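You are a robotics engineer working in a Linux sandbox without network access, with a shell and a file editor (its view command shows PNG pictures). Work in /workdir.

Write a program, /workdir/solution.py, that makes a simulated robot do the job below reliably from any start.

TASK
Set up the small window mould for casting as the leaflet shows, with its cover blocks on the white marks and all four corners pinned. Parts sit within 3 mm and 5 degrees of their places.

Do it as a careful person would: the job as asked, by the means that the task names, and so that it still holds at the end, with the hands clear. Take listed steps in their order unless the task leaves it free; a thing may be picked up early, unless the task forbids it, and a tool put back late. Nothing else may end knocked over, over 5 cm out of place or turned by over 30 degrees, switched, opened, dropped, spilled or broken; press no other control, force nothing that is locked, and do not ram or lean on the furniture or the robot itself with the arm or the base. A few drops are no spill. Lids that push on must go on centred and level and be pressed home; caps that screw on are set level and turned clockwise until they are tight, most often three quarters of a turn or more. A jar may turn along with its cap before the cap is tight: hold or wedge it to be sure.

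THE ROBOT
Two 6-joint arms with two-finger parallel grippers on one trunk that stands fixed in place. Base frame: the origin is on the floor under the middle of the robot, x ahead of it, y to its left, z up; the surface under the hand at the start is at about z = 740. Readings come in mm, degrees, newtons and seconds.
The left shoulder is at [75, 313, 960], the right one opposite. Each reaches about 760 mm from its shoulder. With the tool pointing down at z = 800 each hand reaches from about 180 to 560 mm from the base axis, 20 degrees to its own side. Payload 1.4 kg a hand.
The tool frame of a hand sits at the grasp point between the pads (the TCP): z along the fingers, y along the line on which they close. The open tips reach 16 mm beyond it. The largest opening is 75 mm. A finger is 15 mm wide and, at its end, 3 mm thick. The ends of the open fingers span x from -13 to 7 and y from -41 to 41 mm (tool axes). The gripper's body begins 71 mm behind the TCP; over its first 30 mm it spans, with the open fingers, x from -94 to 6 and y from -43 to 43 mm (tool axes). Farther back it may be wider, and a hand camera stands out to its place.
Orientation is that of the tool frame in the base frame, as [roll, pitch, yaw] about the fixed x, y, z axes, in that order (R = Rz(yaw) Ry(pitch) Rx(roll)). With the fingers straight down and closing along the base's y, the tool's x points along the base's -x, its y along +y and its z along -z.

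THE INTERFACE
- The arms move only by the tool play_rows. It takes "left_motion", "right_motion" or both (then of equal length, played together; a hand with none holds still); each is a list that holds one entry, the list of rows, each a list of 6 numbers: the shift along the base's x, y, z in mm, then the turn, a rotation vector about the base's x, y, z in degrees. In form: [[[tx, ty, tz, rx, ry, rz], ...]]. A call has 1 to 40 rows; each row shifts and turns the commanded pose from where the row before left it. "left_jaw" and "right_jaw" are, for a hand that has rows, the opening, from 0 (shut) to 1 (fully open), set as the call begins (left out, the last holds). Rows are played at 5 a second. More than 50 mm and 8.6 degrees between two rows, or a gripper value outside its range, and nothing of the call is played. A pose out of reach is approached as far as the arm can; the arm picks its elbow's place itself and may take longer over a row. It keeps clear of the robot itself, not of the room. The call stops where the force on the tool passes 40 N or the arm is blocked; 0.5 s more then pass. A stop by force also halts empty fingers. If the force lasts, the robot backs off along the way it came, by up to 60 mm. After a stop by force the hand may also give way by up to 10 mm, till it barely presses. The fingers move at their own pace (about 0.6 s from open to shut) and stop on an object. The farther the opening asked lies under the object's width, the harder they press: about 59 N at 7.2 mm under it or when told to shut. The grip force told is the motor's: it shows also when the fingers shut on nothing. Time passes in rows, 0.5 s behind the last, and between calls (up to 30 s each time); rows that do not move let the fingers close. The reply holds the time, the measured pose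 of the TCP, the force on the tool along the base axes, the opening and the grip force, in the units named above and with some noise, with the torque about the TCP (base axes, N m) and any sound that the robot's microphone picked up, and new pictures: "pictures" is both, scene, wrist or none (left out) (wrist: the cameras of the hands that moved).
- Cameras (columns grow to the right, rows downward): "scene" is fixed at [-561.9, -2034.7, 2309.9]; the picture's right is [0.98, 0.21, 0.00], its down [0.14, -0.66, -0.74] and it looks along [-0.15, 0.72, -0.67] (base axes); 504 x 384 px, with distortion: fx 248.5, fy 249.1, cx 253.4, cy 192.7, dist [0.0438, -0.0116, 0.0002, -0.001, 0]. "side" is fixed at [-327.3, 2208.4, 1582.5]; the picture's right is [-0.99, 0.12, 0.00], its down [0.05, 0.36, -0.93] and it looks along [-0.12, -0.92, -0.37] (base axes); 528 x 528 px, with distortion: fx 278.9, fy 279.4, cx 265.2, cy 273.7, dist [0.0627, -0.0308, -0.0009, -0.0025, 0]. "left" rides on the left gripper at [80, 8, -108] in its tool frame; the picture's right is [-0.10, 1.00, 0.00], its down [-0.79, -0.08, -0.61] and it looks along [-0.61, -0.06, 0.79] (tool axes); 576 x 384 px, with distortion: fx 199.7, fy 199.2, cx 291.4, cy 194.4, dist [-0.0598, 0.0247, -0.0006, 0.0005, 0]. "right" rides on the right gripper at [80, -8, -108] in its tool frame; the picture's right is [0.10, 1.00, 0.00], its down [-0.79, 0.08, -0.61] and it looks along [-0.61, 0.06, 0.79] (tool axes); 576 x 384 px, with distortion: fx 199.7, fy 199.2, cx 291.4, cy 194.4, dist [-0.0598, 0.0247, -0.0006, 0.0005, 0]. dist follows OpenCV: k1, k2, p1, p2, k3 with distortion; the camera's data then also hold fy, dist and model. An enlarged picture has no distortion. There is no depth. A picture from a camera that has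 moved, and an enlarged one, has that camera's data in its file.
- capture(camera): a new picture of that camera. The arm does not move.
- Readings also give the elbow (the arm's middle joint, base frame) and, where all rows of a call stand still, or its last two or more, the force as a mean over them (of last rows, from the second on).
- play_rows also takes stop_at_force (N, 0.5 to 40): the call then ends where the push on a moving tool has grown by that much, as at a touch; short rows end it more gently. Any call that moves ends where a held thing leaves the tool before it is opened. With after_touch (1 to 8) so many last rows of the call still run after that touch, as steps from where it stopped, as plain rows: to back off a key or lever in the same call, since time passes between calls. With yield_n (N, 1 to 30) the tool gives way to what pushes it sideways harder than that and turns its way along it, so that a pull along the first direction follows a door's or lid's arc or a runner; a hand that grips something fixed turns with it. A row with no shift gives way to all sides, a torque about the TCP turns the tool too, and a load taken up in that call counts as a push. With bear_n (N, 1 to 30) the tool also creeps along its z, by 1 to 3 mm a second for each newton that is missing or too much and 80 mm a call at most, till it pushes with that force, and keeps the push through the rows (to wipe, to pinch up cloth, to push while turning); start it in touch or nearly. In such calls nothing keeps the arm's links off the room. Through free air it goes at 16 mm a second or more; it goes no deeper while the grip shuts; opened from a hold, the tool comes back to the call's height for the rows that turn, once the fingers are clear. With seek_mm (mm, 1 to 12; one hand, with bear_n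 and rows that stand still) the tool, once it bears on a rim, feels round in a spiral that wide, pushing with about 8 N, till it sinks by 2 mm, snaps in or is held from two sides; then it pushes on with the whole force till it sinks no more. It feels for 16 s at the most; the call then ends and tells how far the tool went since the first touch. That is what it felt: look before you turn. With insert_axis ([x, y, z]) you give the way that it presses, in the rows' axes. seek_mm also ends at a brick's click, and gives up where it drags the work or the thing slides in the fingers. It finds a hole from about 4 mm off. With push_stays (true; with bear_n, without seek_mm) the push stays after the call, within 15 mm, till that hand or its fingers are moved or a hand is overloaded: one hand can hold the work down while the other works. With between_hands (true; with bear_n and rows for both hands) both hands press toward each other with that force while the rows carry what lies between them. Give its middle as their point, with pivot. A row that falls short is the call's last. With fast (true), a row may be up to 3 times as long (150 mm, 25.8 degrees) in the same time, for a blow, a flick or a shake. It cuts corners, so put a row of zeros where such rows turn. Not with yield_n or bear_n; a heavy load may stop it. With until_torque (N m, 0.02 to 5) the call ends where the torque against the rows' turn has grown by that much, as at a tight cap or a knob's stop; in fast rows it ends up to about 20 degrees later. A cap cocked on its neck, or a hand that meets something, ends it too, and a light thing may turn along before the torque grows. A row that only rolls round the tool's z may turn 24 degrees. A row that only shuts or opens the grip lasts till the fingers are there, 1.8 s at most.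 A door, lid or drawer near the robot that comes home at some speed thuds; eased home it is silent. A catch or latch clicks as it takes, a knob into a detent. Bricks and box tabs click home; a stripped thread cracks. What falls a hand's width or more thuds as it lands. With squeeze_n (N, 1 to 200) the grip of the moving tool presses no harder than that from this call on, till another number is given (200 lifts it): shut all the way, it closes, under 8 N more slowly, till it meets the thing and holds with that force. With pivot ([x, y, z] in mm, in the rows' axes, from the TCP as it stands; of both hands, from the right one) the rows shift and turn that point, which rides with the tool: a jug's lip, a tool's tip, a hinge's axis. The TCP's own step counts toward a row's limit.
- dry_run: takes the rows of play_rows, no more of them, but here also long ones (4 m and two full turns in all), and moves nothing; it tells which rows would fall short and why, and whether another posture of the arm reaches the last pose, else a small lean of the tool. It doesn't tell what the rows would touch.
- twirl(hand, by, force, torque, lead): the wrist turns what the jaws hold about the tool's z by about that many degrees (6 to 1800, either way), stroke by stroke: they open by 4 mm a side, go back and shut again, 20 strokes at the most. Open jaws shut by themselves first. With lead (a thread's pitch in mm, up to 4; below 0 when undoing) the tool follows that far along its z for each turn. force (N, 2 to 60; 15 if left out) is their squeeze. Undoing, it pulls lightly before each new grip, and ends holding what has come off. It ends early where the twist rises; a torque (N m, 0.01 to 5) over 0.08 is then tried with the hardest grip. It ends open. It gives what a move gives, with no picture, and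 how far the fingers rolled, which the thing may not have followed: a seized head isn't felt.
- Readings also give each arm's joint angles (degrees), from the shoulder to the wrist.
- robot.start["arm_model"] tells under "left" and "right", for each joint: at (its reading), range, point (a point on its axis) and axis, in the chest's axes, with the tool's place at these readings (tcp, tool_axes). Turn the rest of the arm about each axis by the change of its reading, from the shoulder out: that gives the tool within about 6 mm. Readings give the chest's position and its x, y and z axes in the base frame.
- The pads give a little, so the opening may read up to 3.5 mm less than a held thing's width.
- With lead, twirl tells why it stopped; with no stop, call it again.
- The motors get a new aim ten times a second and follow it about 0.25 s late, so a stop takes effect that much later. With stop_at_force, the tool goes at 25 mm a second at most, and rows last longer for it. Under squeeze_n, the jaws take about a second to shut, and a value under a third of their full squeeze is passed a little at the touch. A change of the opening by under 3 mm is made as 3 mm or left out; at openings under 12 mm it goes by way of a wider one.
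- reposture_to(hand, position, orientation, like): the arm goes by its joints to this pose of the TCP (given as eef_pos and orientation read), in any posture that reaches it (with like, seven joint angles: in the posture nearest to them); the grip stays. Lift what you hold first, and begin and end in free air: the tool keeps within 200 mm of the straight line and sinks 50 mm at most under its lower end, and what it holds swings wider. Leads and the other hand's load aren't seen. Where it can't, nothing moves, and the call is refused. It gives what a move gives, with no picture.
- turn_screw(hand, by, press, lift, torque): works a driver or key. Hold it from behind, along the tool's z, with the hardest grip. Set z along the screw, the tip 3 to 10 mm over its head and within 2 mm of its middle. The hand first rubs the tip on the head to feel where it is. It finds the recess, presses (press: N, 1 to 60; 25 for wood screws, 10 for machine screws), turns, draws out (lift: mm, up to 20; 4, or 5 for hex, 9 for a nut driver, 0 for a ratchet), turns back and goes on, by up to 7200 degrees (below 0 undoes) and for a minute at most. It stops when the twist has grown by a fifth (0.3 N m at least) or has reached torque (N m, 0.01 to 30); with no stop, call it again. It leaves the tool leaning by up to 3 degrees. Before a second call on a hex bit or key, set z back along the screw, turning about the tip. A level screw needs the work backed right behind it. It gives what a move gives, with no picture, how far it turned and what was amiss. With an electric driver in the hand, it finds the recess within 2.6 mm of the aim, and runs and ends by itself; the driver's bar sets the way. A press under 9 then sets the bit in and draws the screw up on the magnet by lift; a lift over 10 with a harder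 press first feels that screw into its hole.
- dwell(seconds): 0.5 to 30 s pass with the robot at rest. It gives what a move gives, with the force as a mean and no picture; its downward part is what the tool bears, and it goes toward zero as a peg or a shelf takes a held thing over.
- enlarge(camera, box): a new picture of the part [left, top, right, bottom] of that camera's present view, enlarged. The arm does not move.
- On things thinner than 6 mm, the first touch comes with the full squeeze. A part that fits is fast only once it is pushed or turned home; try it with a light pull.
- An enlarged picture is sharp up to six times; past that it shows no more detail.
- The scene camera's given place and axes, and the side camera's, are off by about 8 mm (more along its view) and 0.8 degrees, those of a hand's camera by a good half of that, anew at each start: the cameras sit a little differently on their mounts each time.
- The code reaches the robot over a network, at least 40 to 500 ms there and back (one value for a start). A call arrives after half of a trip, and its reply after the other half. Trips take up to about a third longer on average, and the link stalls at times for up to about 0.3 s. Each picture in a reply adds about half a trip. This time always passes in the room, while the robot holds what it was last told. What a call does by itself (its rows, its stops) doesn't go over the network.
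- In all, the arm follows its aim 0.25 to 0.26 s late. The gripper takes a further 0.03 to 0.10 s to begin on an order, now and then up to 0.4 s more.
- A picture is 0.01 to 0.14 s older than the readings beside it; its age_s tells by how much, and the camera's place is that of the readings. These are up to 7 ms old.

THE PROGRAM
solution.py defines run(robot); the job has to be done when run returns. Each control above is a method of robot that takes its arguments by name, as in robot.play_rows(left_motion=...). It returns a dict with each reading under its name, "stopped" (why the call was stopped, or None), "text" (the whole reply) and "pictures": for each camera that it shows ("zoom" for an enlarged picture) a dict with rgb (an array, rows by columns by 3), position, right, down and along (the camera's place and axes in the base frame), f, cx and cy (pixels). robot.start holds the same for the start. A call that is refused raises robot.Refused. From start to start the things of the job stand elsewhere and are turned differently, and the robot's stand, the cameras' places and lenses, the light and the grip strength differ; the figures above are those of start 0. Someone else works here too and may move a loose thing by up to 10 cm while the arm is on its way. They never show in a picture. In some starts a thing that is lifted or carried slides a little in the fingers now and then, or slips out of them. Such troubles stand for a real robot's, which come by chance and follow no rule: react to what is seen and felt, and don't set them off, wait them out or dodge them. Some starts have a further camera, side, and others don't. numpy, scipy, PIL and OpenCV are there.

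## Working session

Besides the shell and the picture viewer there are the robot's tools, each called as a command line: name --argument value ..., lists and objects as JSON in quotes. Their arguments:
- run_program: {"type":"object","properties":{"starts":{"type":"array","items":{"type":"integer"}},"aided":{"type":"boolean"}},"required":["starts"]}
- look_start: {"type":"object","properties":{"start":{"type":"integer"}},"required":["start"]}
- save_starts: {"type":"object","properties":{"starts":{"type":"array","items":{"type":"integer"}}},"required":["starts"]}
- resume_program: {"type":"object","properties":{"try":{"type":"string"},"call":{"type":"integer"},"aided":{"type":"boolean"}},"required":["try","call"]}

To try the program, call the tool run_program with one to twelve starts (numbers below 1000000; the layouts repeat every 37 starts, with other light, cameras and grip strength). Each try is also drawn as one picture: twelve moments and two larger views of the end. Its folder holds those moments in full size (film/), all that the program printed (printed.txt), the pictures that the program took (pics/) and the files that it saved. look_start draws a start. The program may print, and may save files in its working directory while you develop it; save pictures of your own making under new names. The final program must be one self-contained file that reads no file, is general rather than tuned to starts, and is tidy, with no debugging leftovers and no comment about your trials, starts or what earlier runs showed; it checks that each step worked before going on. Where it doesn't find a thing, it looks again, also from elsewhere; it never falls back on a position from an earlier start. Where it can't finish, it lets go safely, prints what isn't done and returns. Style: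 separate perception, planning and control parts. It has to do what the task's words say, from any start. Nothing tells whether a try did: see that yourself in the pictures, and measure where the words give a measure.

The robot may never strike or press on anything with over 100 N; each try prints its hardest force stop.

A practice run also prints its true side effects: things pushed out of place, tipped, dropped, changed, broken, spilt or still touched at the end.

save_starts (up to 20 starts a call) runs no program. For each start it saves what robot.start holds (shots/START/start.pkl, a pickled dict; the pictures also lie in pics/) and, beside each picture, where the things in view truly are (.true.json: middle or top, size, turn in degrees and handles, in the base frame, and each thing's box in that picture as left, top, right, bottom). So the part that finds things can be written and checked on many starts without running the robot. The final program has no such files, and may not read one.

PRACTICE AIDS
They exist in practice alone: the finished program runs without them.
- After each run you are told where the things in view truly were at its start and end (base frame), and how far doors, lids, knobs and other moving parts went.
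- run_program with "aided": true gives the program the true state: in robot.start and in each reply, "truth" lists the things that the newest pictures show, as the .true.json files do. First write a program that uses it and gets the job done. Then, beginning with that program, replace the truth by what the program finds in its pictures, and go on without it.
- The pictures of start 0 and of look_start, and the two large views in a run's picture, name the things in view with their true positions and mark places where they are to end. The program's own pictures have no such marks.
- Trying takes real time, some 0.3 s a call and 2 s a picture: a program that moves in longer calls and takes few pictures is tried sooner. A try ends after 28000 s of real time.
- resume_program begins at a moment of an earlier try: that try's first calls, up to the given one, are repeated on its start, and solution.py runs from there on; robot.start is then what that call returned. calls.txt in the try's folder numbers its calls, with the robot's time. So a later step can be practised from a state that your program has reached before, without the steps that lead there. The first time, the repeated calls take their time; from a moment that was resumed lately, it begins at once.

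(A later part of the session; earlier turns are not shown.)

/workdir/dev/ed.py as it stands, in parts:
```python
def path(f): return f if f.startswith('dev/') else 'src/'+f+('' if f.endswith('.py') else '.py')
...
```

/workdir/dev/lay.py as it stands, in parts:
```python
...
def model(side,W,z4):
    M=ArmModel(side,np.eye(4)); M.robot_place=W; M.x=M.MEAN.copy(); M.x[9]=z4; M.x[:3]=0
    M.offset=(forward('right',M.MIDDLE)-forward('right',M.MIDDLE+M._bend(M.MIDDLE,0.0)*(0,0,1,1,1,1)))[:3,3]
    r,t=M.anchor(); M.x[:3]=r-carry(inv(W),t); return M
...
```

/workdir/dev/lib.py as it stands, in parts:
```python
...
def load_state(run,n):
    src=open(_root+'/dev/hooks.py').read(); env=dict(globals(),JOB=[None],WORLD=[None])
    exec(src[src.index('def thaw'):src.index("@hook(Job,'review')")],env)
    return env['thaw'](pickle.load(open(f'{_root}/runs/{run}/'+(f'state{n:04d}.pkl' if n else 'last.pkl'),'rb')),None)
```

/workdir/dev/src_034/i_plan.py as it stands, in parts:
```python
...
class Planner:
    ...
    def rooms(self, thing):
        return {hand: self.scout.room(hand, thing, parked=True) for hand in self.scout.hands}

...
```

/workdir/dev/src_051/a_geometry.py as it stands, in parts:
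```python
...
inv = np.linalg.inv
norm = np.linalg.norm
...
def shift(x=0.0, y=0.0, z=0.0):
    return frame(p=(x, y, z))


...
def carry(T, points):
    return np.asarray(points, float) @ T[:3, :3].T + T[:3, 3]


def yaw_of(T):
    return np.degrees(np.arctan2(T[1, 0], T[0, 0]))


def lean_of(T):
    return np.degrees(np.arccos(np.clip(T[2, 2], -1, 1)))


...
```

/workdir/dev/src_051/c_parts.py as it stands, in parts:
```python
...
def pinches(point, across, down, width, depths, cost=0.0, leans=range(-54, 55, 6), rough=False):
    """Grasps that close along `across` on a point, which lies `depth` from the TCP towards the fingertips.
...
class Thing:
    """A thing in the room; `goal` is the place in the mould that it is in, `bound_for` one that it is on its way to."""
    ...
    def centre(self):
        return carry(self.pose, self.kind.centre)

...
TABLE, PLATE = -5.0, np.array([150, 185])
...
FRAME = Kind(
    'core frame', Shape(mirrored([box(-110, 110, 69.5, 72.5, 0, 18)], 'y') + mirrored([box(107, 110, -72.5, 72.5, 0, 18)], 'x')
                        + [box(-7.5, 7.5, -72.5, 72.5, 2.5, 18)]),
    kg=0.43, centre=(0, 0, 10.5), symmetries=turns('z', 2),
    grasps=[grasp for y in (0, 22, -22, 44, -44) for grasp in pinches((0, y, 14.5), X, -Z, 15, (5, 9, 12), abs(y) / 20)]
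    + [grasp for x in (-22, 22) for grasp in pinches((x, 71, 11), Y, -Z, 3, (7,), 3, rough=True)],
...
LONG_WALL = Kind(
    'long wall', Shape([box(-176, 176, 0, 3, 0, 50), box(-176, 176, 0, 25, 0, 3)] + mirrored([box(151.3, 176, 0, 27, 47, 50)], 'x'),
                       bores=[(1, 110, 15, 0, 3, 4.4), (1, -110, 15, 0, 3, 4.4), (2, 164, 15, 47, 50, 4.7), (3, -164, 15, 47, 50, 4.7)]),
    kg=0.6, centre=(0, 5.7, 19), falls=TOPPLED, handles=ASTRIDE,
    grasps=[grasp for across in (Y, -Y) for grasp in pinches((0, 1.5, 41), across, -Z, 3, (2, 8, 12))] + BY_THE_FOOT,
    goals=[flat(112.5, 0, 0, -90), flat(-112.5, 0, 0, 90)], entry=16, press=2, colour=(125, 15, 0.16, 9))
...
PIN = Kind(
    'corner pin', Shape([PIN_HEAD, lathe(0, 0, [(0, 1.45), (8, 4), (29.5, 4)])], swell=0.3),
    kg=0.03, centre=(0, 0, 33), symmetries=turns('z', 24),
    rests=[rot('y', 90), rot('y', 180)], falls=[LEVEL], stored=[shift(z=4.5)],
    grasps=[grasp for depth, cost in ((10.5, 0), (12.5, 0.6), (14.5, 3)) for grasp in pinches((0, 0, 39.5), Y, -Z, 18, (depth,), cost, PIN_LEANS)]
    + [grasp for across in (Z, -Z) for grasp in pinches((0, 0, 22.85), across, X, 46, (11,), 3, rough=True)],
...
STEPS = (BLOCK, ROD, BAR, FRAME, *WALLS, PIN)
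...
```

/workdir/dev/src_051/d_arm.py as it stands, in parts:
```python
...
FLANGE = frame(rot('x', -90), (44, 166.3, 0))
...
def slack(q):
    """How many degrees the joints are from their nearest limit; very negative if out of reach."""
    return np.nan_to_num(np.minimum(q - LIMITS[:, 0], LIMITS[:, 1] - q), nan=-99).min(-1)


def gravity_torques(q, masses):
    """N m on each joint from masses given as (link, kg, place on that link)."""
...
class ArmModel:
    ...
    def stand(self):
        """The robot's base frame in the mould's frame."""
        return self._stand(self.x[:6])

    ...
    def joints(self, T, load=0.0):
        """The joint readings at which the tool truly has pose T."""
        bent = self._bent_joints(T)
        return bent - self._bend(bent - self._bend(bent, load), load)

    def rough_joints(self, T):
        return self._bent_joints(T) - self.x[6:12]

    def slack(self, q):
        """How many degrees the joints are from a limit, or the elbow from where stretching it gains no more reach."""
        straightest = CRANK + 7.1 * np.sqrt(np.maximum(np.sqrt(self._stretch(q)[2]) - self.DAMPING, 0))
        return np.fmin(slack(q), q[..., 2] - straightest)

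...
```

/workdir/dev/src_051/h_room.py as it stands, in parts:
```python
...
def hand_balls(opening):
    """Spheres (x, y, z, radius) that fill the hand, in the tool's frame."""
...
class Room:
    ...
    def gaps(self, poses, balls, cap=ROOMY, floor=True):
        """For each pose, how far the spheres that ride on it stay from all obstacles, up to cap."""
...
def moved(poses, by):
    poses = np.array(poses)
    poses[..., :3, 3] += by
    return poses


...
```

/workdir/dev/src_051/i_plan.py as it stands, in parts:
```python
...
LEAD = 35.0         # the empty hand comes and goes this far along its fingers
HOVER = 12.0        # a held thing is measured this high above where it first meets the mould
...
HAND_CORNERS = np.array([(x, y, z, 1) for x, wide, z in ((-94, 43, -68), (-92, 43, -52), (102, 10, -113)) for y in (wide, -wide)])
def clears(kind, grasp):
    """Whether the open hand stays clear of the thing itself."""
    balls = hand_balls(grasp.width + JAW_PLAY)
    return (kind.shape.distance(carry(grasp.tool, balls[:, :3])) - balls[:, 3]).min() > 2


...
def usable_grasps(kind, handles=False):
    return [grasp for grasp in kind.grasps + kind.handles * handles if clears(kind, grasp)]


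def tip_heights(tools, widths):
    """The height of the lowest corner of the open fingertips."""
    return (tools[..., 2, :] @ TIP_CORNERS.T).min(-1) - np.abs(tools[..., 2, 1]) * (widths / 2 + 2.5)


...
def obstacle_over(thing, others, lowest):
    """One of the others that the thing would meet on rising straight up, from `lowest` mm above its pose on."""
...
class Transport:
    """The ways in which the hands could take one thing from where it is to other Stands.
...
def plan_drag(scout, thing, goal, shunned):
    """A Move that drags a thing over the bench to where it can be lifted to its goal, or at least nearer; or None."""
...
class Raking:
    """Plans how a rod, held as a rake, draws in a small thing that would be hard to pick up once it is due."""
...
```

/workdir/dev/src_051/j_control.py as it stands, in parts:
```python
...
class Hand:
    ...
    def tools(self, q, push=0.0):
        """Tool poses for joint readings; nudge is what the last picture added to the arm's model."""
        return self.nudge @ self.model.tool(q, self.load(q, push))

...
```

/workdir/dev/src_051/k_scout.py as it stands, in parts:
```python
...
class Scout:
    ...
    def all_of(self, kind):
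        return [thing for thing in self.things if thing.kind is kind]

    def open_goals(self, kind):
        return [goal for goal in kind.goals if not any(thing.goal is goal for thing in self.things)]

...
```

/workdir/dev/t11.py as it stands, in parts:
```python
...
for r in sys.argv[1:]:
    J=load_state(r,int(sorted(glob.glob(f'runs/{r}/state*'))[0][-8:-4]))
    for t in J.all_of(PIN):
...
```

```bash
cd /workdir; python dev/t8.py | grep ^051 | cut -c1-170; for s in 41; do echo == $s; grep -v "^    " runs/051_start$s/log.txt | grep -v "^STATE\|  CHECK\|picked\|lower .* True" | sed -n '/short wall.*risk/,$p' | cut -c1-190 | head -40; done
```

```text
051_start115 corner l [291. 155.] len 59 axis.push 1.0 axis.low -0.1 got 47 to low end 3 half 76 lean 49 risk 11.4
051_start115 corner l [289. 109.] len 43 axis.push 0.8 axis.low 0.6 got 20 to low end -23 half 90 lean 67 risk 25.3
051_start164 cover  r [ 290. -265.] len 139 axis.push 0.0 axis.low 0.0 got 122 to low end -6 half 102 lean 61 risk 8.1
051_start164 corner l [321. 151.] len 152 axis.push 1.0 axis.low 0.2 got 78 to low end -8 half 82 lean 43 risk 26.1
051_start164 corner l [248. 123.] len 90 axis.push 1.0 axis.low 0.0 got 1 to low end 3 half 91 lean 29 risk 13.2
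051_start164 corner l [247. 120.] len 85 axis.push 1.0 axis.low 0.1 got 25 to low end -4 half 93 lean 43 risk 10.8
051_start164 corner l [221. 116.] len 59 axis.push 1.0 axis.low -0.1 got 6 to low end -3 half 78 lean 29 risk 9.0
051_start164 corner l [214. 117.] len 51 axis.push 1.0 axis.low -0.1 got 41 to low end -4 half 89 lean 29 risk 9.2
051_start38 cover  r [ 253. -297.] len 87 axis.push 0.0 axis.low 0.0 got 73 to low end -4 half 103 lean 45 risk 7.8
051_start38 corner l [315. 236.] len 129 axis.push 0.2 axis.low 1.0 got 140 to low end -18 half 99 lean 39 risk 27.9
051_start38 corner l [346. 356.] len 155 axis.push -0.9 axis.low -0.4 got 11 to low end -29 half 105 lean 49 risk 23.2
051_start40 corner l [237. 208.] len 59 axis.push -0.9 axis.low -0.4 got 8 to low end -22 half 88 lean 54 risk 17.7
051_start40 corner l [236. 185.] len 54 axis.push -1.0 axis.low 0.0 got 43 to low end -12 half 90 lean 51 risk 14.2
051_start41 corner l [290. 155.] len 58 axis.push 0.9 axis.low -0.0 got 47 to low end -2 half 88 lean 62 risk 12.9
051_start42 cover  r [ 394. -232.] len 40 axis.push 0.0 axis.low 0.0 got 31 to low end 2 half 106 lean 62 risk 37.0
051_start42 cover  r [ 367. -250.] len 56 axis.push 0.0 axis.low 0.0 got 38 to low end -4 half 74 lean 67 risk 27.0
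051_start52 corner l [257. 161.] len 58 axis.push -1.0 axis.low 0.3 got 22 to low end -20 half 78 lean 32 risk 21.9
051_start52 corner l [318. 152.] len 90 axis.push 0.9 axis.low -0.4 got 2 to low end -2 half 78 lean 48 risk 22.8
051_start52 corner l [314. 152.] len 89 axis.push 1.0 axis.low -0.3 got 25 to low end -2 half 77 lean 48 risk 23.1
051_start52 corner l [331. 298.] len 92 axis.push 0.9 axis.low -0.5 got -12 to low end -22 half 95 lean 52 risk 31.1
051_start52 corner l [330. 273.] len 49 axis.push 1.0 axis.low -0.3 got 34 to low end 0 half 74 lean 66 risk 34.1
051_start52 corner l [297. 266.] len 36 axis.push 1.0 axis.low -0.1 got 4 to low end -4 half 78 lean 53 risk 38.4
051_start52 corner pin [293. 268.] [-41.   9.] lost
051_start53 cover  r [ 289. -266.] len 155 axis.push 0.0 axis.low 0.0 got 141 to low end -17 half 103 lean 59 risk 8.4
051_start53 corner l [320. 151.] len 150 axis.push 1.0 axis.low 0.3 got 13 to low end -10 half 86 lean 57 risk 25.8
051_start53 corner l [303. 156.] len 146 axis.push 1.0 axis.low -0.0 got 13 to low end -15 half 93 lean 41 risk 12.4
051_start53 corner l [285. 164.] len 135 axis.push 1.0 axis.low -0.1 got 26 to low end -4 half 93 lean 41 risk 10.7
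051_start53 corner l [261. 158.] len 97 axis.push 1.0 axis.low -0.0 got 80 to low end -3 half 86 lean 43 risk 15.5
051_start53 corner l [183. 136.] len 35 axis.push 0.4 axis.low -0.9 got 19 to low end 8 half 99 lean 25 risk 13.1
051_start62 corner l [356. 240.] len 61 axis.push -0.9 axis.low -0.4 got 27 to low end -67 half 107 lean 45 risk 12.6
051_start66 corner l [304. 212.] len 65 axis.push -0.7 axis.low -0.7 got -2 to low end -4 half 93 lean 35 risk 16.0
051_start66 corner l [316. 136.] len 141 axis.push -0.9 axis.low 0.4 got 10 to low end 22 half 103 lean 62 risk 26.1
051_start66 corner l [316. 161.] len 62 axis.push -1.0 axis.low 0.3 got 50 to low end -2 half 103 lean 56 risk 32.4
051_start69 cover  r [ 285. -173.] len 97 axis.push 0.0 axis.low 0.0 got 83 to low end -4 half 97 lean 45 risk 7.4
051_start71 cover  r [ 264. -158.] len 100 axis.push 0.0 axis.low 0.0 got 86 to low end -5 half 107 lean 45 risk 7.9
051_start71 corner l [275. 173.] len 51 axis.push 1.0 axis.low 0.0 got 2 to low end -21 half 92 lean 27 risk 14.1
== 41
MOVE 611 short wall left risk8.0 [-31. 249.] lean0 -> [-181.  -18.] lean0 stage grip[-0.5 -5.2 25.5] askew0
STOP 620 stopped in row 40 (left hand): the held thing left the tool; the commanded pose is now the measured one
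the left arm stopped: stopped in row 40 (left hand): the held thing left the tool; the commanded pose is now the measured one
RECOVER 620 [('short wall', True, 0.0), (None, False, 30.4)]
SOUND 621 ['heard: thud, thud']
  stock short wall [] FALLEN
  stock short wall [] FALLEN
REVIEW 642 cover block True [-0.4 -1.7  0. ] [1.7 0.3]
REVIEW 646 cover block True [ 0.5  1.5 -0. ] [1.6 0.3]
REVIEW 654 ribbed rod True [-0.2  0.5 -0.9] [0.8 0.5]
REVIEW 658 grille bar True [-0.8 -1.1 -0. ] [0.9 0.1]
REVIEW 666 grille bar True [ 0.3 -1.5  0. ] [0.8 0.1]
REVIEW 674 grille bar True [0.2 0.7 0.1] [0.4 0. ]
REVIEW 682 grille bar True [-1.4 -0.6  0. ] [1.4 0.1]
MOVE 686 short wall left risk3.6 [  9. 303.] lean18 -> [  0. 158.] lean18 goal grip[ 6.8 -5.2 24.3] askew0
  stock short wall [] FALLEN
  stock short wall [] FALLEN
  stock short wall [] FALLEN
  stock short wall [] FALLEN
  stock short wall [] FALLEN
  stock short wall [] FALLEN
Not done: 1 of 2 x short wall
Not done: 4 of 4 x corner pin
calls 920 t 3071.4 cpu 818 placed 14
wall {'reposture_to': 1, 'nreposture_to': 3, 'play_rows': 947, 'nplay_rows': 570, 'play_rowsP': 215, 'nplay_rowsP': 240, 'enlarge': 54, 'nenlarge': 107}
```

```bash
cd /workdir && for s in 71 69; do echo == $s; grep -v "^    " runs/051_start$s/log.txt | grep -v "^STATE\|  CHECK\|lower .* True" | sed -n '/^MOVE [0-9]* corner pin/,$p' | cut -c1-170 | uniq | head -62; done
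```

```text
== 71
MOVE 906 corner pin left risk14.1 [202. 161.] lean28 -> [119. 229.] lean28 stage grip[-6.2  0.  13.6] askew0
  picked 918 opening 16.5
  lower 928 False [ 1.9  1.5  1.   0.2 -0.3 -0. ]
MOVE 932 corner pin left risk6.9 [118. 231.] lean36 -> [ 128. -164.] lean56 goal grip[ 4.9  0.  16.1] askew0
  picked 945 opening 16.2
STOP 946 stopped in row 6 (left hand): the held thing left the tool; the commanded pose is now the measured one
the left arm stopped: stopped in row 6 (left hand): the held thing left the tool; the commanded pose is now the measured one
RECOVER 946 [('corner pin', True, 0.0), (None, False, 43.9)]
  stock corner pin [((101.0), (250.0), (0.77), (0.89))] FALLEN
  IDENT 962 corner pin at [101. 250.   4.] z-axis [-0.3  0.9 -0. ]
REVIEW 966 ribbed rod True [-1.4  0.2 -0. ] [0.8 0.3]
MOVE 966 corner pin left risk8.3 [101. 250.] lean34 -> [ 128. -164.] lean56 goal grip[ 4.9  0.  16.1] askew0
  picked 978 opening 16.2
MOVE 1004 corner pin left risk16.2 [234. 357.] lean34 -> [-115.  406.] lean34 stage grip[4.9 0.  8.9] askew0
STOP 1013 stopped in row 8 (left hand): the force on the tool passed its limit at 40 N (the readings are from after the stop); the commanded pose is now the measured one
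the left arm stopped: stopped in row 8 (left hand): the force on the tool passed its limit at 40 N (the readings are from after the stop); the commanded pose is now the m
RECOVER 1013 [(None, True, 36.0), (None, False, 43.9)]
MOVE 1018 corner pin left risk18.1 [233. 358.] lean33 -> [ -7. 407.] lean34 stage grip[4.9 0.  8.9] askew0
  picked 1031 opening 16.3
MOVE 1049 corner pin left risk8.2 [ -7. 405.] lean39 -> [128. 164.] lean52 goal grip[-5.6  0.  16.5] askew0
  picked 1060 opening 16.2
MOVE 1082 corner pin left risk21.3 [264. 191.] lean31 -> [  -1. -237.] lean31 stage grip[-6.2  0.  17.6] askew0
  picked 1095 opening 16.2
MOVE 1112 corner pin right risk6.7 [   3. -240.] lean51 -> [-128. -164.] lean40 goal grip[-4.7  0.  17.5] askew0
  picked 1121 opening 16.3
STOP 1122 stopped in row 6 (right hand): the held thing left the tool; the commanded pose is now the measured one
the right arm stopped: stopped in row 6 (right hand): the held thing left the tool; the commanded pose is now the measured one
RECOVER 1122 [(None, False, 27.2), ('corner pin', True, 0.0)]
  stock corner pin [((-39.0), (-256.0), (0.86), (0.6))] FALLEN
  IDENT 1138 corner pin at [ -39. -255.    8.] z-axis [-0.  0. -1.]
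MOVE 1142 corner pin left risk22.9 [315. 228.] lean48 -> [105. 285.] lean15 stage grip[-0.4  4.4 19.7] askew1
  picked 1153 opening 15.1
  IDENT 1169 corner pin at [105. 289.   4.] z-axis [ 0. -1. -0.]
MOVE 1169 corner pin left risk8.1 [105. 289.] lean28 -> [-128.  164.] lean62 goal grip[-6.2  0.  15.6] askew0
  picked 1181 opening 16.3
no corner pin can be taken to its place
  stock corner pin [((-39.0), (-256.0), (0.92), (0.3))] FALLEN
  IDENT 1215 corner pin at [ -39. -255.    8.] z-axis [-0.  0. -1.]
no corner pin can be taken to its place
  stock corner pin [((-39.0), (-255.0), (0.88), (0.08))] FALLEN
  IDENT 1229 corner pin at [ -39. -256.    8.] z-axis [-0. -0. -1.]
no corner pin can be taken to its place
  stock corner pin [] FALLEN
  stock corner pin [((-44.0), (-262.0), (0.66), (0.41))] FALLEN
  IDENT 1287 no corner pin at [ -43. -255.   20.]
  stock corner pin [((-39.0), (-255.0), (0.87), (0.6))] FALLEN
  IDENT 1327 corner pin at [ -38. -256.    8.] z-axis [-0. -0. -1.]
no corner pin can be taken to its place
Not done: 1 of 4 x corner pin
calls 1328 t 4173.6 cpu 728 placed 18
wall {'reposture_to': 2, 'nreposture_to': 7, 'play_rows': 1377, 'nplay_rows': 855, 'play_rowsP': 244, 'nplay_rowsP': 279, 'enlarge': 90, 'nenlarge': 187}
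== 69
MOVE 857 corner pin left risk13.3 [212. 347.] lean28 -> [ 20. 213.] lean28 stage grip[-6.2  0.  13.6] askew0
  picked 867 opening 16.5
MOVE 878 corner pin left risk6.4 [ 23. 212.] lean35 -> [ 128. -164.] lean56 goal grip[ 4.9  0.  16.1] askew0
  picked 887 opening 16.2
MOVE 909 corner pin left risk14.5 [200. 171.] lean25 -> [117. 228.] lean20 stage grip[-6.6  0.  14.7] askew0
  picked 924 opening 16.2
MOVE 935 corner pin left risk6.3 [117. 227.] lean29 -> [-128. -164.] lean62 goal grip[ 5.2  0.  13.6] askew0
  picked 946 opening 16.5
MOVE 970 corner pin left risk23.8 [337. 197.] lean53 -> [143. 312.] lean26 stage grip[ 2.5 -3.3 17.3] askew1
a corner pin is not where it was
  stock corner pin [((347.0), (202.0), (1.0), (0.84))] FALLEN
  IDENT 999 corner pin at [344. 203.   4.] z-axis [ 0.9  0.5 -0. ]
MOVE 1002 corner pin left risk23.3 [278. 236.] lean48 -> [-71. 206.] lean13 stage grip[-3.1 -3.8 18.9] askew1
  picked 1017 opening 20.7
  IDENT 1032 corner pin at [-83. 203.   4.] z-axis [-0.6  0.8  0. ]
MOVE 1035 corner pin left risk7.5 [-83. 200.] lean42 -> [128. 164.] lean48 goal grip[-5.3  0.  16.8] askew0
  picked 1044 opening 16.2
MOVE 1071 corner pin left risk24.7 [346. 205.] lean56 -> [ 48. 400.] lean46 stage grip[ 3.3 -0.5 12.8] askew1
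STOP 1078 stopped in row 19 (left hand): the force on the tool passed its limit at 40 N (the readings are from after the stop); the commanded pose is now the measured one
the left arm stopped: stopped in row 19 (left hand): the force on the tool passed its limit at 40 N (the readings are from after the stop); the commanded pose is now the 
RECOVER 1078 [(None, True, 28.3), (None, False, 44.0)]
MOVE 1083 corner pin left risk27.1 [344. 205.] lean56 -> [-96. 391.] lean48 stage grip[ 4.3  0.3 10.5] askew1
STOP 1090 stopped in row 19 (left hand): the force on the tool passed its limit at 40 N (the readings are from after the stop); the commanded pose is now the measured one
the left arm stopped: stopped in row 19 (left hand): the force on the tool passed its limit at 40 N (the readings are from after the stop); the commanded pose is now the 
RECOVER 1090 [(None, True, 28.3), (None, False, 44.0)]
MOVE 1095 corner pin left risk31.2 [345. 203.] lean53 -> [117. 281.] lean52 stage grip[ 2.5  2.  15.5] askew1
a corner pin is not where it was
  stock corner pin [((352.0), (182.0), (0.93), (0.61))] FALLEN
  IDENT 1124 corner pin at [353. 182.   4.] z-axis [ 1.   0.2 -0. ]
MOVE 1127 corner pin left risk32.8 [353. 183.] lean60 -> [-121. -348.] lean60 stage grip[ 3.2  3.4 13.1] askew1
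a corner pin is not where it was
  stock corner pin [((361.0), (156.0), (0.93), (0.9))] FALLEN
  IDENT 1156 corner pin at [360. 157.   4.] z-axis [ 1.   0.2 -0. ]
MOVE 1159 corner pin left risk38.5 [360. 157.] lean62 -> [-16. 439.] lean59 stage grip[ 2.8  2.5 15.6] askew1
a corner pin is not where it was
  stock corner pin [((367.0), (126.0), (0.95), (0.64))] FALLEN
  IDENT 1188 corner pin at [367. 126.   4.] z-axis [ 1.   0.2 -0. ]
no corner pin can be taken to its place
  stock corner pin [((370.0), (126.0), (0.96), (0.31))] FALLEN
  IDENT 1202 corner pin at [367. 126.   4.] z-axis [ 1.   0.2 -0. ]
no corner pin can be taken to its place
  stock corner pin [((367.0), (126.0), (0.93), (0.01))] FALLEN
  IDENT 1216 corner pin at [368. 127.   4.] z-axis [ 1.   0.2 -0. ]
no corner pin can be taken to its place
  stock corner pin [((373.0), (125.0), (0.97), (-0.25))] FALLEN
  IDENT 1230 corner pin at [368. 126.   4.] z-axis [ 1.   0.2 -0. ]
no corner pin can be taken to its place
  stock corner pin [] FALLEN
Not done: 1 of 4 x corner pin
calls 1277 t 4397.9 cpu 475 placed 18
wall {'reposture_to': 3, 'nreposture_to': 7, 'play_rows': 1404, 'nplay_rows': 835, 'play_rowsP': 257, 'nplay_rowsP': 266, 'enlarge': 102, 'nenlarge': 169}
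```

```bash
cd /workdir && echo == 53; grep -v "^    " runs/051_start53/log.txt | grep -v "^STATE\|  CHECK\|lower .* True" | sed -n '/^MOVE [0-9]* core frame/,$p' | cut -c1-170 | uniq | head -30; echo == 164;  grep -v "^    " runs/051_start164/log.txt | grep -v "^STATE\|  CHECK\|lower .* True" | sed -n '/^MOVE [0-9]* core frame/,$p' | cut -c1-170 | uniq | head -40; echo == 52;  grep -v "^    " runs/051_start52/log.txt | grep -v "^STATE\|  CHECK\|lower .* True\|picked" | grep "corner pin" | cut -c1-170 | uniq | tail -42
```

```text
== 53
MOVE 1315 core frame right risk13.5 [265. -69.] lean52 -> [265. -69.] lean52 DRAG to [ 242. -182.] turn 9 grip[-15.7 108.5  33.1] askew0
  IDENT 1337 core frame at [ 236. -179.    6.] z-axis [-0.  0.  1.]
Not done: 1 of 1 x core frame
Not done: 2 of 2 x long wall
Not done: 2 of 2 x short wall
Not done: 4 of 4 x corner pin
calls 1338 t 4476.0 cpu 649 placed 10
wall {'reposture_to': 0, 'nreposture_to': 2, 'play_rows': 1440, 'nplay_rows': 854, 'play_rowsP': 253, 'nplay_rowsP': 289, 'enlarge': 92, 'nenlarge': 193}
== 164
MOVE 947 core frame right risk14.5 [265. -68.] lean52 -> [265. -68.] lean52 DRAG to [ 250. -131.] turn 10 grip[-15.7 108.5  33.1] askew0
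  IDENT 969 core frame at [ 246. -128.    5.] z-axis [-0. -0.  1.]
MOVE 973 core frame right risk7.0 [ 246. -128.] lean48 -> [0. 0.] lean48 goal grip[-27.    0.   44.4] askew0
  picked 982 opening 15.7
MOVE 1003 long wall left risk3.6 [ 49. 543.] lean30 -> [-118.    0.] lean30 goal grip[10.5 -4.2 21.1] askew0
  picked 1012 opening 2.8
no long wall can be taken to its place
  stock long wall [((-33.0), (351.0), (0.71), (0.39)), ((-33.0), (363.0), (0.57), (0.47)), ((14.0), (362.0), (0.59), (0.33))] FALLEN
  IDENT 1050 no long wall at [-33. 351.  13.]
  IDENT 1058 no long wall at [-33. 363.  23.]
  IDENT 1066 long wall at [ 13. 351.  14.] z-axis [-0. -0.  1.]
no long wall can be taken to its place
  stock long wall [((72.0), (347.0), (0.51), (0.45)), ((-164.0), (352.0), (0.47), (0.37))] FALLEN
  IDENT 1082 no long wall at [ 72. 347.  13.]
  IDENT 1090 no long wall at [-164.  352.   15.]
  stock long wall [((-100.0), (347.0), (0.48), (0.41)), ((154.0), (347.0), (0.44), (0.38))] FALLEN
  IDENT 1108 no long wall at [-100.  347.   11.]
  IDENT 1116 no long wall at [154. 347.  19.]
  stock long wall [((15.0), (351.0), (0.83), (0.0))] FALLEN
  IDENT 1158 long wall at [ 20. 353.   9.] z-axis [-0. -0.  1.]
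no long wall can be taken to its place
  stock long wall [((45.0), (349.0), (0.58), (0.13))] FALLEN
  IDENT 1174 long wall at [ 18. 352.  11.] z-axis [ 0. -0.  1.]
no long wall can be taken to its place
EXC RuntimeError('dev limit') ['run:3093', 'run:2967', 'finish:2952', 'work:2923']
calls 1174 t 4447.9 cpu 1075 placed 12
wall {'reposture_to': 1, 'nreposture_to': 2, 'play_rows': 1368, 'nplay_rows': 730, 'play_rowsP': 244, 'nplay_rowsP': 258, 'enlarge': 105, 'nenlarge': 184}
== 52
  stock corner pin [((172.0), (170.0), (0.87), (0.89)), ((331.0), (298.0), (0.9), (0.82)), ((257.0), (161.0), (0.88), (0.84)), ((318.0), (152.0), (0.88), (0.81))] 
  IDENT 389 corner pin at [257. 161.   4.] z-axis [ 1.  -0.2 -0. ]
MOVE 393 ribbed rod left risk21.9 [ -43. -412.] lean50 -> [245.  79.] lean32 RAKE corner pin [257. 161.] by [-51.  28.] grip[-0.5  0.  13. ] askew0
  stock corner pin [((228.0), (153.0), (0.91), (0.87))] FALLEN
  IDENT 449 corner pin at [228. 154.   4.] z-axis [ 1. -0. -0.]
  IDENT 455 corner pin at [318. 152.   4.] z-axis [-1.   0.1 -0. ]
MOVE 459 ribbed rod left risk22.8 [ -43. -409.] lean50 -> [296.  75.] lean48 RAKE corner pin [318. 152.] by [-79.  43.] grip[-0.5  0.  13. ] askew0
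  stock corner pin [((316.0), (152.0), (0.95), (0.86))] FALLEN
  IDENT 514 corner pin at [315. 151.   4.] z-axis [-1.   0.2 -0. ]
  IDENT 520 corner pin at [314. 152.   4.] z-axis [-1.   0.2 -0. ]
MOVE 524 ribbed rod left risk23.1 [ -41. -409.] lean50 -> [295.  75.] lean48 RAKE corner pin [314. 152.] by [-79.  40.] grip[-0.5  0.  13. ] askew0
  stock corner pin [((292.0), (160.0), (0.96), (0.86))] FALLEN
  IDENT 581 corner pin at [291. 161.   4.] z-axis [-0.9  0.4 -0. ]
  IDENT 616 corner pin at [331. 298.   4.] z-axis [-1.   0.1 -0. ]
MOVE 620 ribbed rod left risk31.1 [  1. -22.] lean30 -> [293. 209.] lean52 RAKE corner pin [331. 298.] by [-76.  51.] grip[-0.5  0.   9. ] askew0
  stock corner pin [((330.0), (272.0), (0.92), (0.89))] FALLEN
  IDENT 673 corner pin at [329. 273.   4.] z-axis [-1.   0.1 -0. ]
  IDENT 679 corner pin at [330. 273.   4.] z-axis [-1.   0.1 -0. ]
MOVE 683 ribbed rod left risk34.1 [  1. -23.] lean16 -> [332. 349.] lean66 RAKE corner pin [330. 273.] by [-48. -10.] grip[ 95.6   0.  -18.6] askew0
  stock corner pin [((296.0), (267.0), (0.89), (0.87))] FALLEN
  IDENT 732 corner pin at [297. 266.   4.] z-axis [-1.  -0.2 -0. ]
  IDENT 738 corner pin at [297. 266.   4.] z-axis [-1.  -0.2 -0. ]
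MOVE 742 ribbed rod left risk38.4 [ -1. -24.] lean16 -> [287. 345.] lean53 RAKE corner pin [297. 266.] by [-34. -12.] grip[ 95.6   0.  -18.6] askew0
  stock corner pin [((292.0), (269.0), (0.83), (0.82))] FALLEN
  IDENT 795 corner pin at [292. 269.   4.] z-axis [-1.  -0.2 -0. ]
  IDENT 801 corner pin at [293. 268.   4.] z-axis [-1.  -0.2 -0. ]
MOVE 805 ribbed rod left risk33.1 [ -2. -24.] lean19 -> [296. 199.] lean44 RAKE corner pin [293. 268.] by [-41.   9.] grip[-0.5  0.   9. ] askew0
  stock corner pin [] FALLEN
MOVE 1451 corner pin left risk6.4 [291. 161.] lean50 -> [-128.  164.] lean40 goal grip[-4.7  0.  17.5] askew0
MOVE 1485 corner pin left risk15.9 [172. 170.] lean21 -> [ 10. 258.] lean6 stage grip[-0.5 10.1 11. ] askew1
  IDENT 1516 corner pin at [  9. 251.   4.] z-axis [-0.9  0.5 -0. ]
MOVE 1519 corner pin left risk6.5 [  9. 252.] lean50 -> [128. 164.] lean40 goal grip[-4.7  0.  17.5] askew0
MOVE 1557 corner pin left risk19.4 [229. 159.] lean48 -> [-50. 433.] lean48 stage grip[ 1.9 -2.9  9.8] askew1
  IDENT 1589 corner pin at [-48. 434.   4.] z-axis [-0.9  0.4 -0. ]
MOVE 1589 corner pin left risk6.4 [-48. 434.] lean34 -> [ 128. -164.] lean56 goal grip[ 4.9  0.  16.1] askew0
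  stock corner pin [] FALLEN
```

```bash
cd /workdir && grep -v "^    " runs/051_start53/log.txt | grep -v "^STATE\|  CHECK\|lower .* True\|picked" | sed -n '/^MOVE [0-9]* grille bar/,$p' | cut -c1-150 | uniq | tail -42 | head -36; ls runs/051_start53/state* | tail -14 | tr '\n' ' '; ls runs/051_start164/state* | tail -12 | tr '\n' ' '
```

```text
MOVE 972 grille bar left risk3.9 [ -45. -225.] lean19 -> [  0. -22.] lean12 goal grip[-0.5  0.   8. ] askew0
MOVE 1001 grille bar right risk4.2 [ -42. -263.] lean18 -> [ 0. 66.] lean35 goal grip[-0.5  0.   8. ] askew0
MOVE 1031 grille bar right risk4.2 [ -36. -338.] lean12 -> [ 0. 22.] lean32 goal grip[-0.5  0.   8. ] askew0
MOVE 1060 grille bar right risk4.0 [ -40. -302.] lean6 -> [  0. -66.] lean16 goal grip[-0.5  0.   8. ] askew0
a grille bar is off its place
MOVE 1090 grille bar left risk3.9 [  2. -67.] lean6 -> [  0. -66.] lean6 goal grip[-0.5  0.   8. ] askew0
no core frame can be taken to its place
  stock core frame [((222.0), (-66.0), (0.54), (0.36)), ((268.0), (34.0), (0.51), (0.36))] FALLEN
  IDENT 1134 no core frame at [222. -66.   4.]
  IDENT 1138 no core frame at [268.  34.   9.]
  stock core frame [((265.0), (-69.0), (0.93), (0.27))] FALLEN
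  IDENT 1156 core frame at [265. -68.   5.] z-axis [0. 0. 1.]
no core frame can be taken to its place
  stock core frame [((266.0), (-69.0), (0.95), (0.0)), ((187.0), (-20.0), (0.45), (0.38))] FALLEN
  IDENT 1178 core frame at [265. -69.   5.] z-axis [0. 0. 1.]
no core frame can be taken to its place
  stock core frame [((259.0), (-170.0), (0.63), (0.41))] FALLEN
  IDENT 1197 no core frame at [ 259. -170.    4.]
  stock core frame [] FALLEN
  stock core frame [((241.0), (-67.0), (0.58), (0.06))] FALLEN
  IDENT 1246 no core frame at [250. -67.   9.]
  stock core frame [((265.0), (-69.0), (0.94), (0.57))] FALLEN
  IDENT 1288 core frame at [266. -67.   5.] z-axis [0. 0. 1.]
no core frame can be taken to its place
  stock core frame [((264.0), (-68.0), (0.91), (0.28)), ((176.0), (-25.0), (0.48), (0.35))] FALLEN
  IDENT 1310 core frame at [265. -68.   5.] z-axis [0. 0. 1.]
MOVE 1315 core frame right risk13.5 [265. -69.] lean52 -> [265. -69.] lean52 DRAG to [ 242. -182.] turn 9 grip[-15.7 108.5  33.1] askew0
  IDENT 1337 core frame at [ 236. -179.    6.] z-axis [-0.  0.  1.]
Not done: 1 of 1 x core frame
Not done: 2 of 2 x long wall
Not done: 2 of 2 x short wall
Not done: 4 of 4 x corner pin
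calls 1338 t 4476.0 cpu 649 placed 10
wall {'reposture_to': 0, 'nreposture_to': 2, 'play_rows': 1440, 'nplay_rows': 854, 'play_rowsP': 253, 'nplay_rowsP': 289, 'enlarge': 92, 'nenlarge': 1
runs/051_start53/state0885.pkl runs/051_start53/state0923.pkl runs/051_start53/state0958.pkl runs/051_start53/state0996.pkl runs/051_start53/state1027.pkl runs/051_start53/state1056.pkl runs/051_start53/state1085.pkl runs/051_start53/state1116.pkl runs/051_start53/state1121.pkl runs/051_start53/state1161.pkl runs/051_start53/state1183.pkl runs/051_start53/state1246.pkl runs/051_start53/state1288.pkl runs/051_start53/state1293.pkl runs/051_start164/state0812.pkl runs/051_start164/state0844.pkl runs/051_start164/state0872.pkl runs/051_start164/state0899.pkl runs/051_start164/state0903.pkl runs/051_start164/state0925.pkl runs/051_start164/state0969.pkl runs/051_start164/state0998.pkl runs/051_start164/state1034.pkl runs/051_start164/state1066.pkl runs/051_start164/state1158.pkl runs/051_start164/state1174.pkl 
```

```bash
cd /workdir && export OMP_NUM_THREADS=1 && cat > dev/t12.py <<'EOF'
import sys; sys.path.insert(0,'dev')
from lib import *
n=[int(f[-8:-4]) for f in sorted(glob.glob('runs/051_start164/state*'))]; n=[k for k in n if k>1012][0]
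J=load_state('051_start164',n); print(n,[h.model.offset for h in J.hands],[h.model.shoulder_place for h in J.hands])
for t in J.all_of(LONG_WALL): print(t.centre,yaw_of(t.pose),t.goal is not None)
for t in J.all_of(PIN): print('pin',t.centre)
w=[t for t in J.all_of(LONG_WALL) if t.goal is None][0]
W=Transport(J,w); print('start',(W.start.risks).min(1))
for g in LONG_WALL.goals:
    e=W.stand(g,LONG_WALL.entry,g); print(g[:3,3],e.risks.min(1),(e.risks+W.start.risks).min(1), W.stand(g,LONG_WALL.entry,g,rooms=(None,None)).risks.min(1))
print([ (t.kind.name,t.centre) for g in J.open_goals(LONG_WALL) for t in [obstacle_over(Thing(LONG_WALL,g),[t for t in J.things if t.kind in STEPS and t.goal is None],0)] if t])
EOF
python dev/t12.py
```

```text
1034 [array([ 0.11, -3.52,  0.13]), array([ 6.47, -0.84,  0.27])] [array([-419.69,  202.07,  215.59]), array([-413.85, -401.33,  213.19])]
[-118.76    0.68   19.07] 90.18694810143218 True
pin [266.19 182.08   3.85]
pin [  5.2  286.73   3.85]
pin [178.18 446.32   3.85]
pin [172.82 112.8    3.85]Traceback (most recent call last):
  File "/workdir/dev/t12.py", line 7, in <module>
    w=[t for t in J.all_of(LONG_WALL) if t.goal is None][0]
      ~~~~~~~~~~~~~~~~~~~~~~~~~~~~~~~~~~~~~~~~~~~~~~~~~~^^^
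IndexError: list index out of range
```

```bash
cd /workdir && export OMP_NUM_THREADS=1 && sed -i 's/\[k for k in n if k>1012\]\[0\]/1066/' dev/t12.py && python dev/t12.py; sed -n '/^def plan_drag/,/^class Raking/p' src/i_plan.py | head -5 >/dev/null; cat > dev/t13.py <<'EOF'
import sys; sys.path.insert(0,'dev')
from lib import *
J=load_state('051_start53',1116); print([h.model.offset for h in J.hands])
f=J.all_of(FRAME)[0]; print(f.centre,yaw_of(f.pose))
D=Transport(J,f,grasps=usable_grasps(FRAME,handles=True)); s=D.stand(f.pose,-HOVER); print(np.isfinite(s.risks).sum(1),s.risks.min(1))
for dx in (-1,-2,-4,-6): print(dx,np.isfinite(D.stand(shift(dx)@f.pose,-HOVER).risks).sum(1))
H=J.hands[1]
for g in np.flatnonzero(np.isfinite(D.stand(shift(-4)@f.pose,-HOVER).risks[1])):
    for S in FRAME.symmetries:
        T=f.pose@S@D.tools[g]
        if T[0,3]<240: print(T[:3,3],180-lean_of(T),H.model.slack(H.joints(T)),(T[2]@HAND_CORNERS.T).min()-TABLE,tip_heights(T,3)-TABLE)
EOF
python dev/t13.py
```

```text
1066 [array([ 0.17, -3.53,  0.11]), array([ 6.47, -0.84,  0.27])] [array([-419.71,  201.94,  215.51]), array([-413.85, -401.33,  213.19])]
[-118.76    0.68   19.07] 90.18694810143218 True
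pin [266.19 182.08   3.85]
pin [  5.2  286.73   3.85]
pin [178.18 446.32   3.85]
pin [172.82 112.8    3.85]
[array([-0.13, -3.26, -0.85]), array([ 6.73, -0.72,  0.87])]
[264.42 -68.45   5.5 ] 86.41415946954291
[0 1] [ inf 2.42]
-1 [0 1]
-2 [0 1]
-4 [0 1]
-6 [0 1]
[ 221.94 -174.5    13.49] 51.99968480894094 10.255886036285105 7.687334649336496 4.222990725483123Traceback (most recent call last):
  File "/workdir/dev/t12.py", line 7, in <module>
    w=[t for t in J.all_of(LONG_WALL) if t.goal is None][0]
      ~~~~~~~~~~~~~~~~~~~~~~~~~~~~~~~~~~~~~~~~~~~~~~~~~~^^^
IndexError: list index out of range
```

```bash
cd /workdir && export OMP_NUM_THREADS=1 && cat > dev/t13.py <<'EOF'
import sys; sys.path.insert(0,'dev')
from lib import *
J=load_state('051_start53',1116)
f=J.all_of(FRAME)[0]
for n in (1116,):
    t=time.time(); m=plan_drag(J,f,FRAME.goals[0],[]); print(m and (m.risk,carry(m.stroke.motion,f.centre)),time.time()-t)
D=Transport(J,f,grasps=usable_grasps(FRAME,handles=True))
for d in ((0,0),(1,0),(2,0),(0,1),(0,-1),(0,2),(1,2),(3,3)): print(d,np.isfinite(D.stand(shift(*d)@f.pose,-HOVER).risks).sum(1),end='; ')
S=load_state('051_start164',998)
for t in S.all_of(LONG_WALL): print(t.centre,yaw_of(t.pose),t.goal is not None)
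J=S; w=min([t for t in J.all_of(LONG_WALL)],key=lambda t:t.centre[1])
W=Transport(J,w); print('start',(W.start.risks).min(1))
for g in LONG_WALL.goals:
    e=W.stand(g,LONG_WALL.entry,g); print(g[:3,3],e.risks.min(1),(e.risks+W.start.risks).min(1), W.stand(g,LONG_WALL.entry,g,rooms=(None,None)).risks.min(1))
g=LONG_WALL.goals[0]
for H,room in zip(J.hands,W.rooms):
  for gr in W.grasps:
    T=g@gr.tool
    if T[2,2]<-.35:
        P=np.array([T,T@shift(z=-LEAD),moved(T,28*Z)]); q=H.model.joints(P); sag=gravity_torques(q,[(5,.6,FLANGE[:3,3])])/H.STIFFNESS
        s=min(H.model.slack(q).min(),slack(q-sag).min()+1)
        if s>-6: print(H.side,round(180-lean_of(T)),round(s,1),q[0].round(),room.gaps(P,hand_balls(12),12,False).min().round(1))
EOF
python dev/t13.py
```

```text
(np.float64(13.464403760796245), array([ 244.96, -204.66,    5.5 ])) 6.677292823791504
(0, 0) [0 1]; (1, 0) [0 1]; (2, 0) [0 1]; (0, 1) [0 1]; (0, -1) [0 1]; (0, 2) [0 1]; (1, 2) [0 1]; (3, 3) [0 1]; [ 48.11 541.21  14.  ] 177.92691167810244 False
[ 15.18 350.68  14.  ] 0.38598026048473993 False
start [0.04  inf]
[112.5   0.    0. ] [inf inf] [inf inf] [inf inf]
[-112.5    0.     0. ] [0.03 0.05] [inf inf] [0.01 0.03]
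```

```bash
cd /workdir && export OMP_NUM_THREADS=1 && cat > dev/t14.py <<'EOF'
import sys; sys.path.insert(0,'dev')
from lib import *
seen={}
for f in sorted(glob.glob('runs/0[345]*_start*/last.pkl'))[::-1]:
    r=f.split('/')[1]; L=int(r.split('start')[1])%37
    if L in seen: continue
    try: J=load_state(r,0)
    except Exception as e: continue
    if J.floor>0: continue
    seen[L]=r; w=Thing(LONG_WALL,LONG_WALL.goals[0]); J.things=J.things[:2]
    for h in J.hands: h.held=None
    W=Transport(J,w)
    print(L,r,inv(J.trunk.pose)[:2,3].round(),W.start.risks.min(1).round(1),end=' | ',flush=True)
print(sorted(set(range(37))-set(seen)))
J=load_state('051_start53',1161); f=J.all_of(FRAME)[0]; print(f.centre,lean_of(f.pose),yaw_of(f.pose))
D=Transport(J,f,grasps=usable_grasps(FRAME,handles=True)); print(np.isfinite(D.stand(f.pose,-HOVER).risks).sum(1))
H=J.hands[1]
for g,gr in enumerate(D.grasps):
    for S in FRAME.symmetries:
        T=f.pose@S@gr.tool
        if T[2,2]<-.35:
            P=np.array([T,T@shift(z=-LEAD)]); q=H.model.joints(P); sag=gravity_torques(q,[(5,.43,FLANGE[:3,3])])/H.STIFFNESS
            s=min(H.model.slack(q).min(),slack(q-sag).min()+1)
            if s>-3: print(T[:3,3],round(180-lean_of(T)),round(s,1),q[0].round(),D.rooms[1].gaps(P,hand_balls(12),12,False).min().round(1),(H.model.slack(H.model.rough_joints(P[:1]))+1).round(1))
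EOF
python dev/t14.py
```

```text
34 051_start71 [429.  49.] [0.2 inf] | 32 051_start69 [431.   0.] [0.2 0.3] | 29 051_start66 [430.   0.] [0.3 0.2] | 25 051_start62 [380. 100.] [0.  0.2] | 16 051_start53 [480. 100.] [inf inf] | 15 051_start52 [430.  99.] [0.1 inf] | 5 051_start42 [380. 100.] [ 0. inf] | 4 051_start41 [430.  99.] [0.1 inf] | 3 051_start40 [429.   0.] [0.2 0.2] | 1 051_start38 [429.  -0.] [0.2 inf] | 26 050_start137 [330.   1.] [0.  0.1] | 11 050_start122 [379.  99.] [0.  0.3] | 9 050_start120 [380.   0.] [0.1 0.1] | 7 050_start118 [330.  99.] [0.  0.1] | 6 050_start117 [330.   0.] [0. 0.] | 2 050_start113 [330. 100.] [0.  0.1] | 0 050_start111 [330. 149.] [0.  0.2] | 22 049_start96 [329. -50.] [0.1 0. ] | 18 049_start92 [330.  50.] [0.  0.1] | 36 049_start110 [330. 100.] [0.  0.1] | 35 049_start109 [331. -50.] [0.1 0. ] | 33 049_start107 [330. 100.] [0.  0.1] | 31 048_start68 [329. 100.] [0.  0.1] | 30 048_start67 [330. 100.] [0.  0.2] | 28 048_start65 [380.   0.] [0.1 0.1] | 23 048_start60 [329. 149.] [0.  0.5] | 21 048_start58 [330. 150.] [0.  0.2] | 17 048_start54 [380.  99.] [0.  0.2] | 14 048_start51 [330.  -1.] [0. 0.] | 13 048_start50 [380.  51.] [0.  0.2] | 27 046_start27 [380.  51.] [0.1 0.2] | 24 046_start24 [380. 100.] [0.  0.3] | 20 046_start20 [330. 150.] [0.  0.2] | 19 046_start19 [430. 101.] [0.1 inf] | 8 037_start8 [379.   0.] [0.1 0.1] | 10 037_start10 [380. 101.] [0.  0.2] | 12 033_start12 [330. -50.] [0.1 0. ] | []Traceback (most recent call last):
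  File "/workdir/dev/t14.py", line 15, in <module>
    J=load_state('051_start53',1161); f=J.all_of(FRAME)[0]; print(f.centre,lean_of(f.pose),yaw_of(f.pose))
                                        ~~~~~~~~~~~~~~~^^^
IndexError: list index out of range
```

```bash
cd /workdir && export OMP_NUM_THREADS=1 && cat > dev/t15.py <<'EOF'
import sys; sys.path.insert(0,'dev')
from lib import *
r,x,y=sys.argv[1],*map(float,sys.argv[2:4])
J=load_state(r,int(sorted(glob.glob(f'runs/{r}/state*'))[0][-8:-4]))
t=min(J.all_of(PIN),key=lambda t:norm(t.centre[:2]-(x,y))); R=Raking(J,t); print(t.centre,t.pose[:2,2],J.hands[0].model.shoulder_place,J.hands[0].model.offset,[p.centre[:2].round() for p in J.all_of(PIN)])
shank=[g for depth in (10.5,13) for g in pinches((0,0,14),Y,-Z,8,(depth,),2.5,range(-180,180,6),rough=True) if clears(PIN,g)]
ys=np.arange(400,100,-20); print('    ',' '.join('%7d'%v for v in ys))
for X0 in range(360,240,-15):
    row=''
    for Y0 in ys:
        p=Thing(PIN,moved(t.pose,(X0,Y0,t.centre[2])-t.centre))
        row+=' %3.1f/%3.1f'%(min(Transport(R.later,p).awkwardness,9.9),min(Transport(R.later,p,grasps=shank).awkwardness,9.9))
    print(X0,row.replace('9.9',' - '),flush=True)
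EOF
timeout 250 python dev/t15.py 051_start52 331 298; timeout 250 python dev/t15.py 051_start69 337 197
```

```text
[330.52 297.93   3.85] [-1.    0.05] [-384.    200.33  216.96] [-14.23   0.63   1.5 ] [array([172., 170.]), array([331., 298.]), array([257., 161.]), array([318., 152.])]
         400     380     360     340     320     300     280     260     240     220     200     180     160     140     120
360   - / -   - / -   - / -   - / -   - / -   - / -   - / -   - / -   - / -   - / -   - / -   - / -   - / -   - / -   - / - 
345   - / -   - / -   - / -   - / -   - / -   - / -   - / -   - / -   - / -   - / -   - / -   - / -   - / -   - / -   - / - 
330   - / -   - / -   - / -   - / -   - / -   - / -   - / -   - / -   - / -   - / -   - / -   - / -   - / -   - / -   - / - 
315   - / -   - / -   - / -   - / -   - / -   - / -   - / -  7.8/ -  7.4/ -  7.3/ -   - / -   - / -   - / -   - / -   - / - 
300   - / -   - / -  5.5/ -   - / -   - / -   - / -   - / -   - / -  7.6/ -  5.3/ -   - / -   - / -   - / -   - / -   - / - 
285  4.9/ -  4.9/ -  3.1/ -  2.8/ -   - / -   - / -   - / -   - / -   - / -   - / -   - / -   - / -   - / -   - / -   - / - 
270  2.9/ -  2.4/ -  2.4/ -  2.5/ -   - / -   - / -   - / -   - / -   - / -   - / -   - / -   - / -   - / -   - / -   - / - 
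255  2.4/8.2 2.3/8.9 2.3/ -  2.4/ -   - / -   - / -   - / -   - / -   - / -   - / -   - / -   - / -   - / -   - / -  5.6/ - 
[338.09 195.49   3.85] [0.07 1.  ] [-346.33  303.75  210.51] [22.55 -3.48 -5.32] [array([199., 171.]), array([338., 195.]), array([280., 235.]), array([212., 347.])]
         400     380     360     340     320     300     280     260     240     220     200     180     160     140     120
360   - / -   - / -   - / -   - / -   - / -   - / -   - / -   - / -   - / -   - / -   - / -   - / -   - / -   - / -   - / - 
345   - /9.1  - /9.0  - /8.9  - /8.9  - /9.1  - / -   - / -   - / -   - / -   - / -   - / -   - / -   - / -   - / -   - / - 
330   - /8.6  - /8.6 5.6/8.6 6.6/8.5  - / -   - / -   - / -   - / -   - / -   - /9.0  - /8.6  - /8.8  - /9.0  - /9.5  - / - 
315  5.3/8.5 5.3/8.5 5.3/8.5 5.3/8.5  - / -   - / -   - / -   - / -   - /9.8  - /8.6  - /8.5  - /8.5  - /8.6  - /8.6  - /8.5
300  5.2/8.4 5.2/8.5 5.2/8.5 5.3/8.5 5.3/ -  5.3/ -  5.3/ -  5.2/ -  5.2/9.6 5.2/8.5  - /8.5  - /8.5  - /8.5  - /8.5  - /8.5
285  5.1/6.2 5.1/6.3 5.4/6.3 5.8/6.4 5.8/ -   - / -   - / -   - / -  5.7/ -  6.5/6.8  - /6.6 8.0/7.0 8.4/8.5  - /8.5  - /8.5
270  5.0/6.2 5.0/6.2 5.1/6.2 5.0/6.2 5.0/ -   - / -   - / -   - / -   - / -   - /6.2 5.4/6.3 5.1/6.3 5.7/6.2 5.3/6.2 5.2/6.5
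255  4.9/6.2 4.9/6.2 5.0/6.2 5.0/6.2 5.0/ -   - / -   - / -   - / -   - / -   - /6.2 5.4/6.2 5.0/6.2 5.0/6.2 5.1/6.2 5.1/6.2
```

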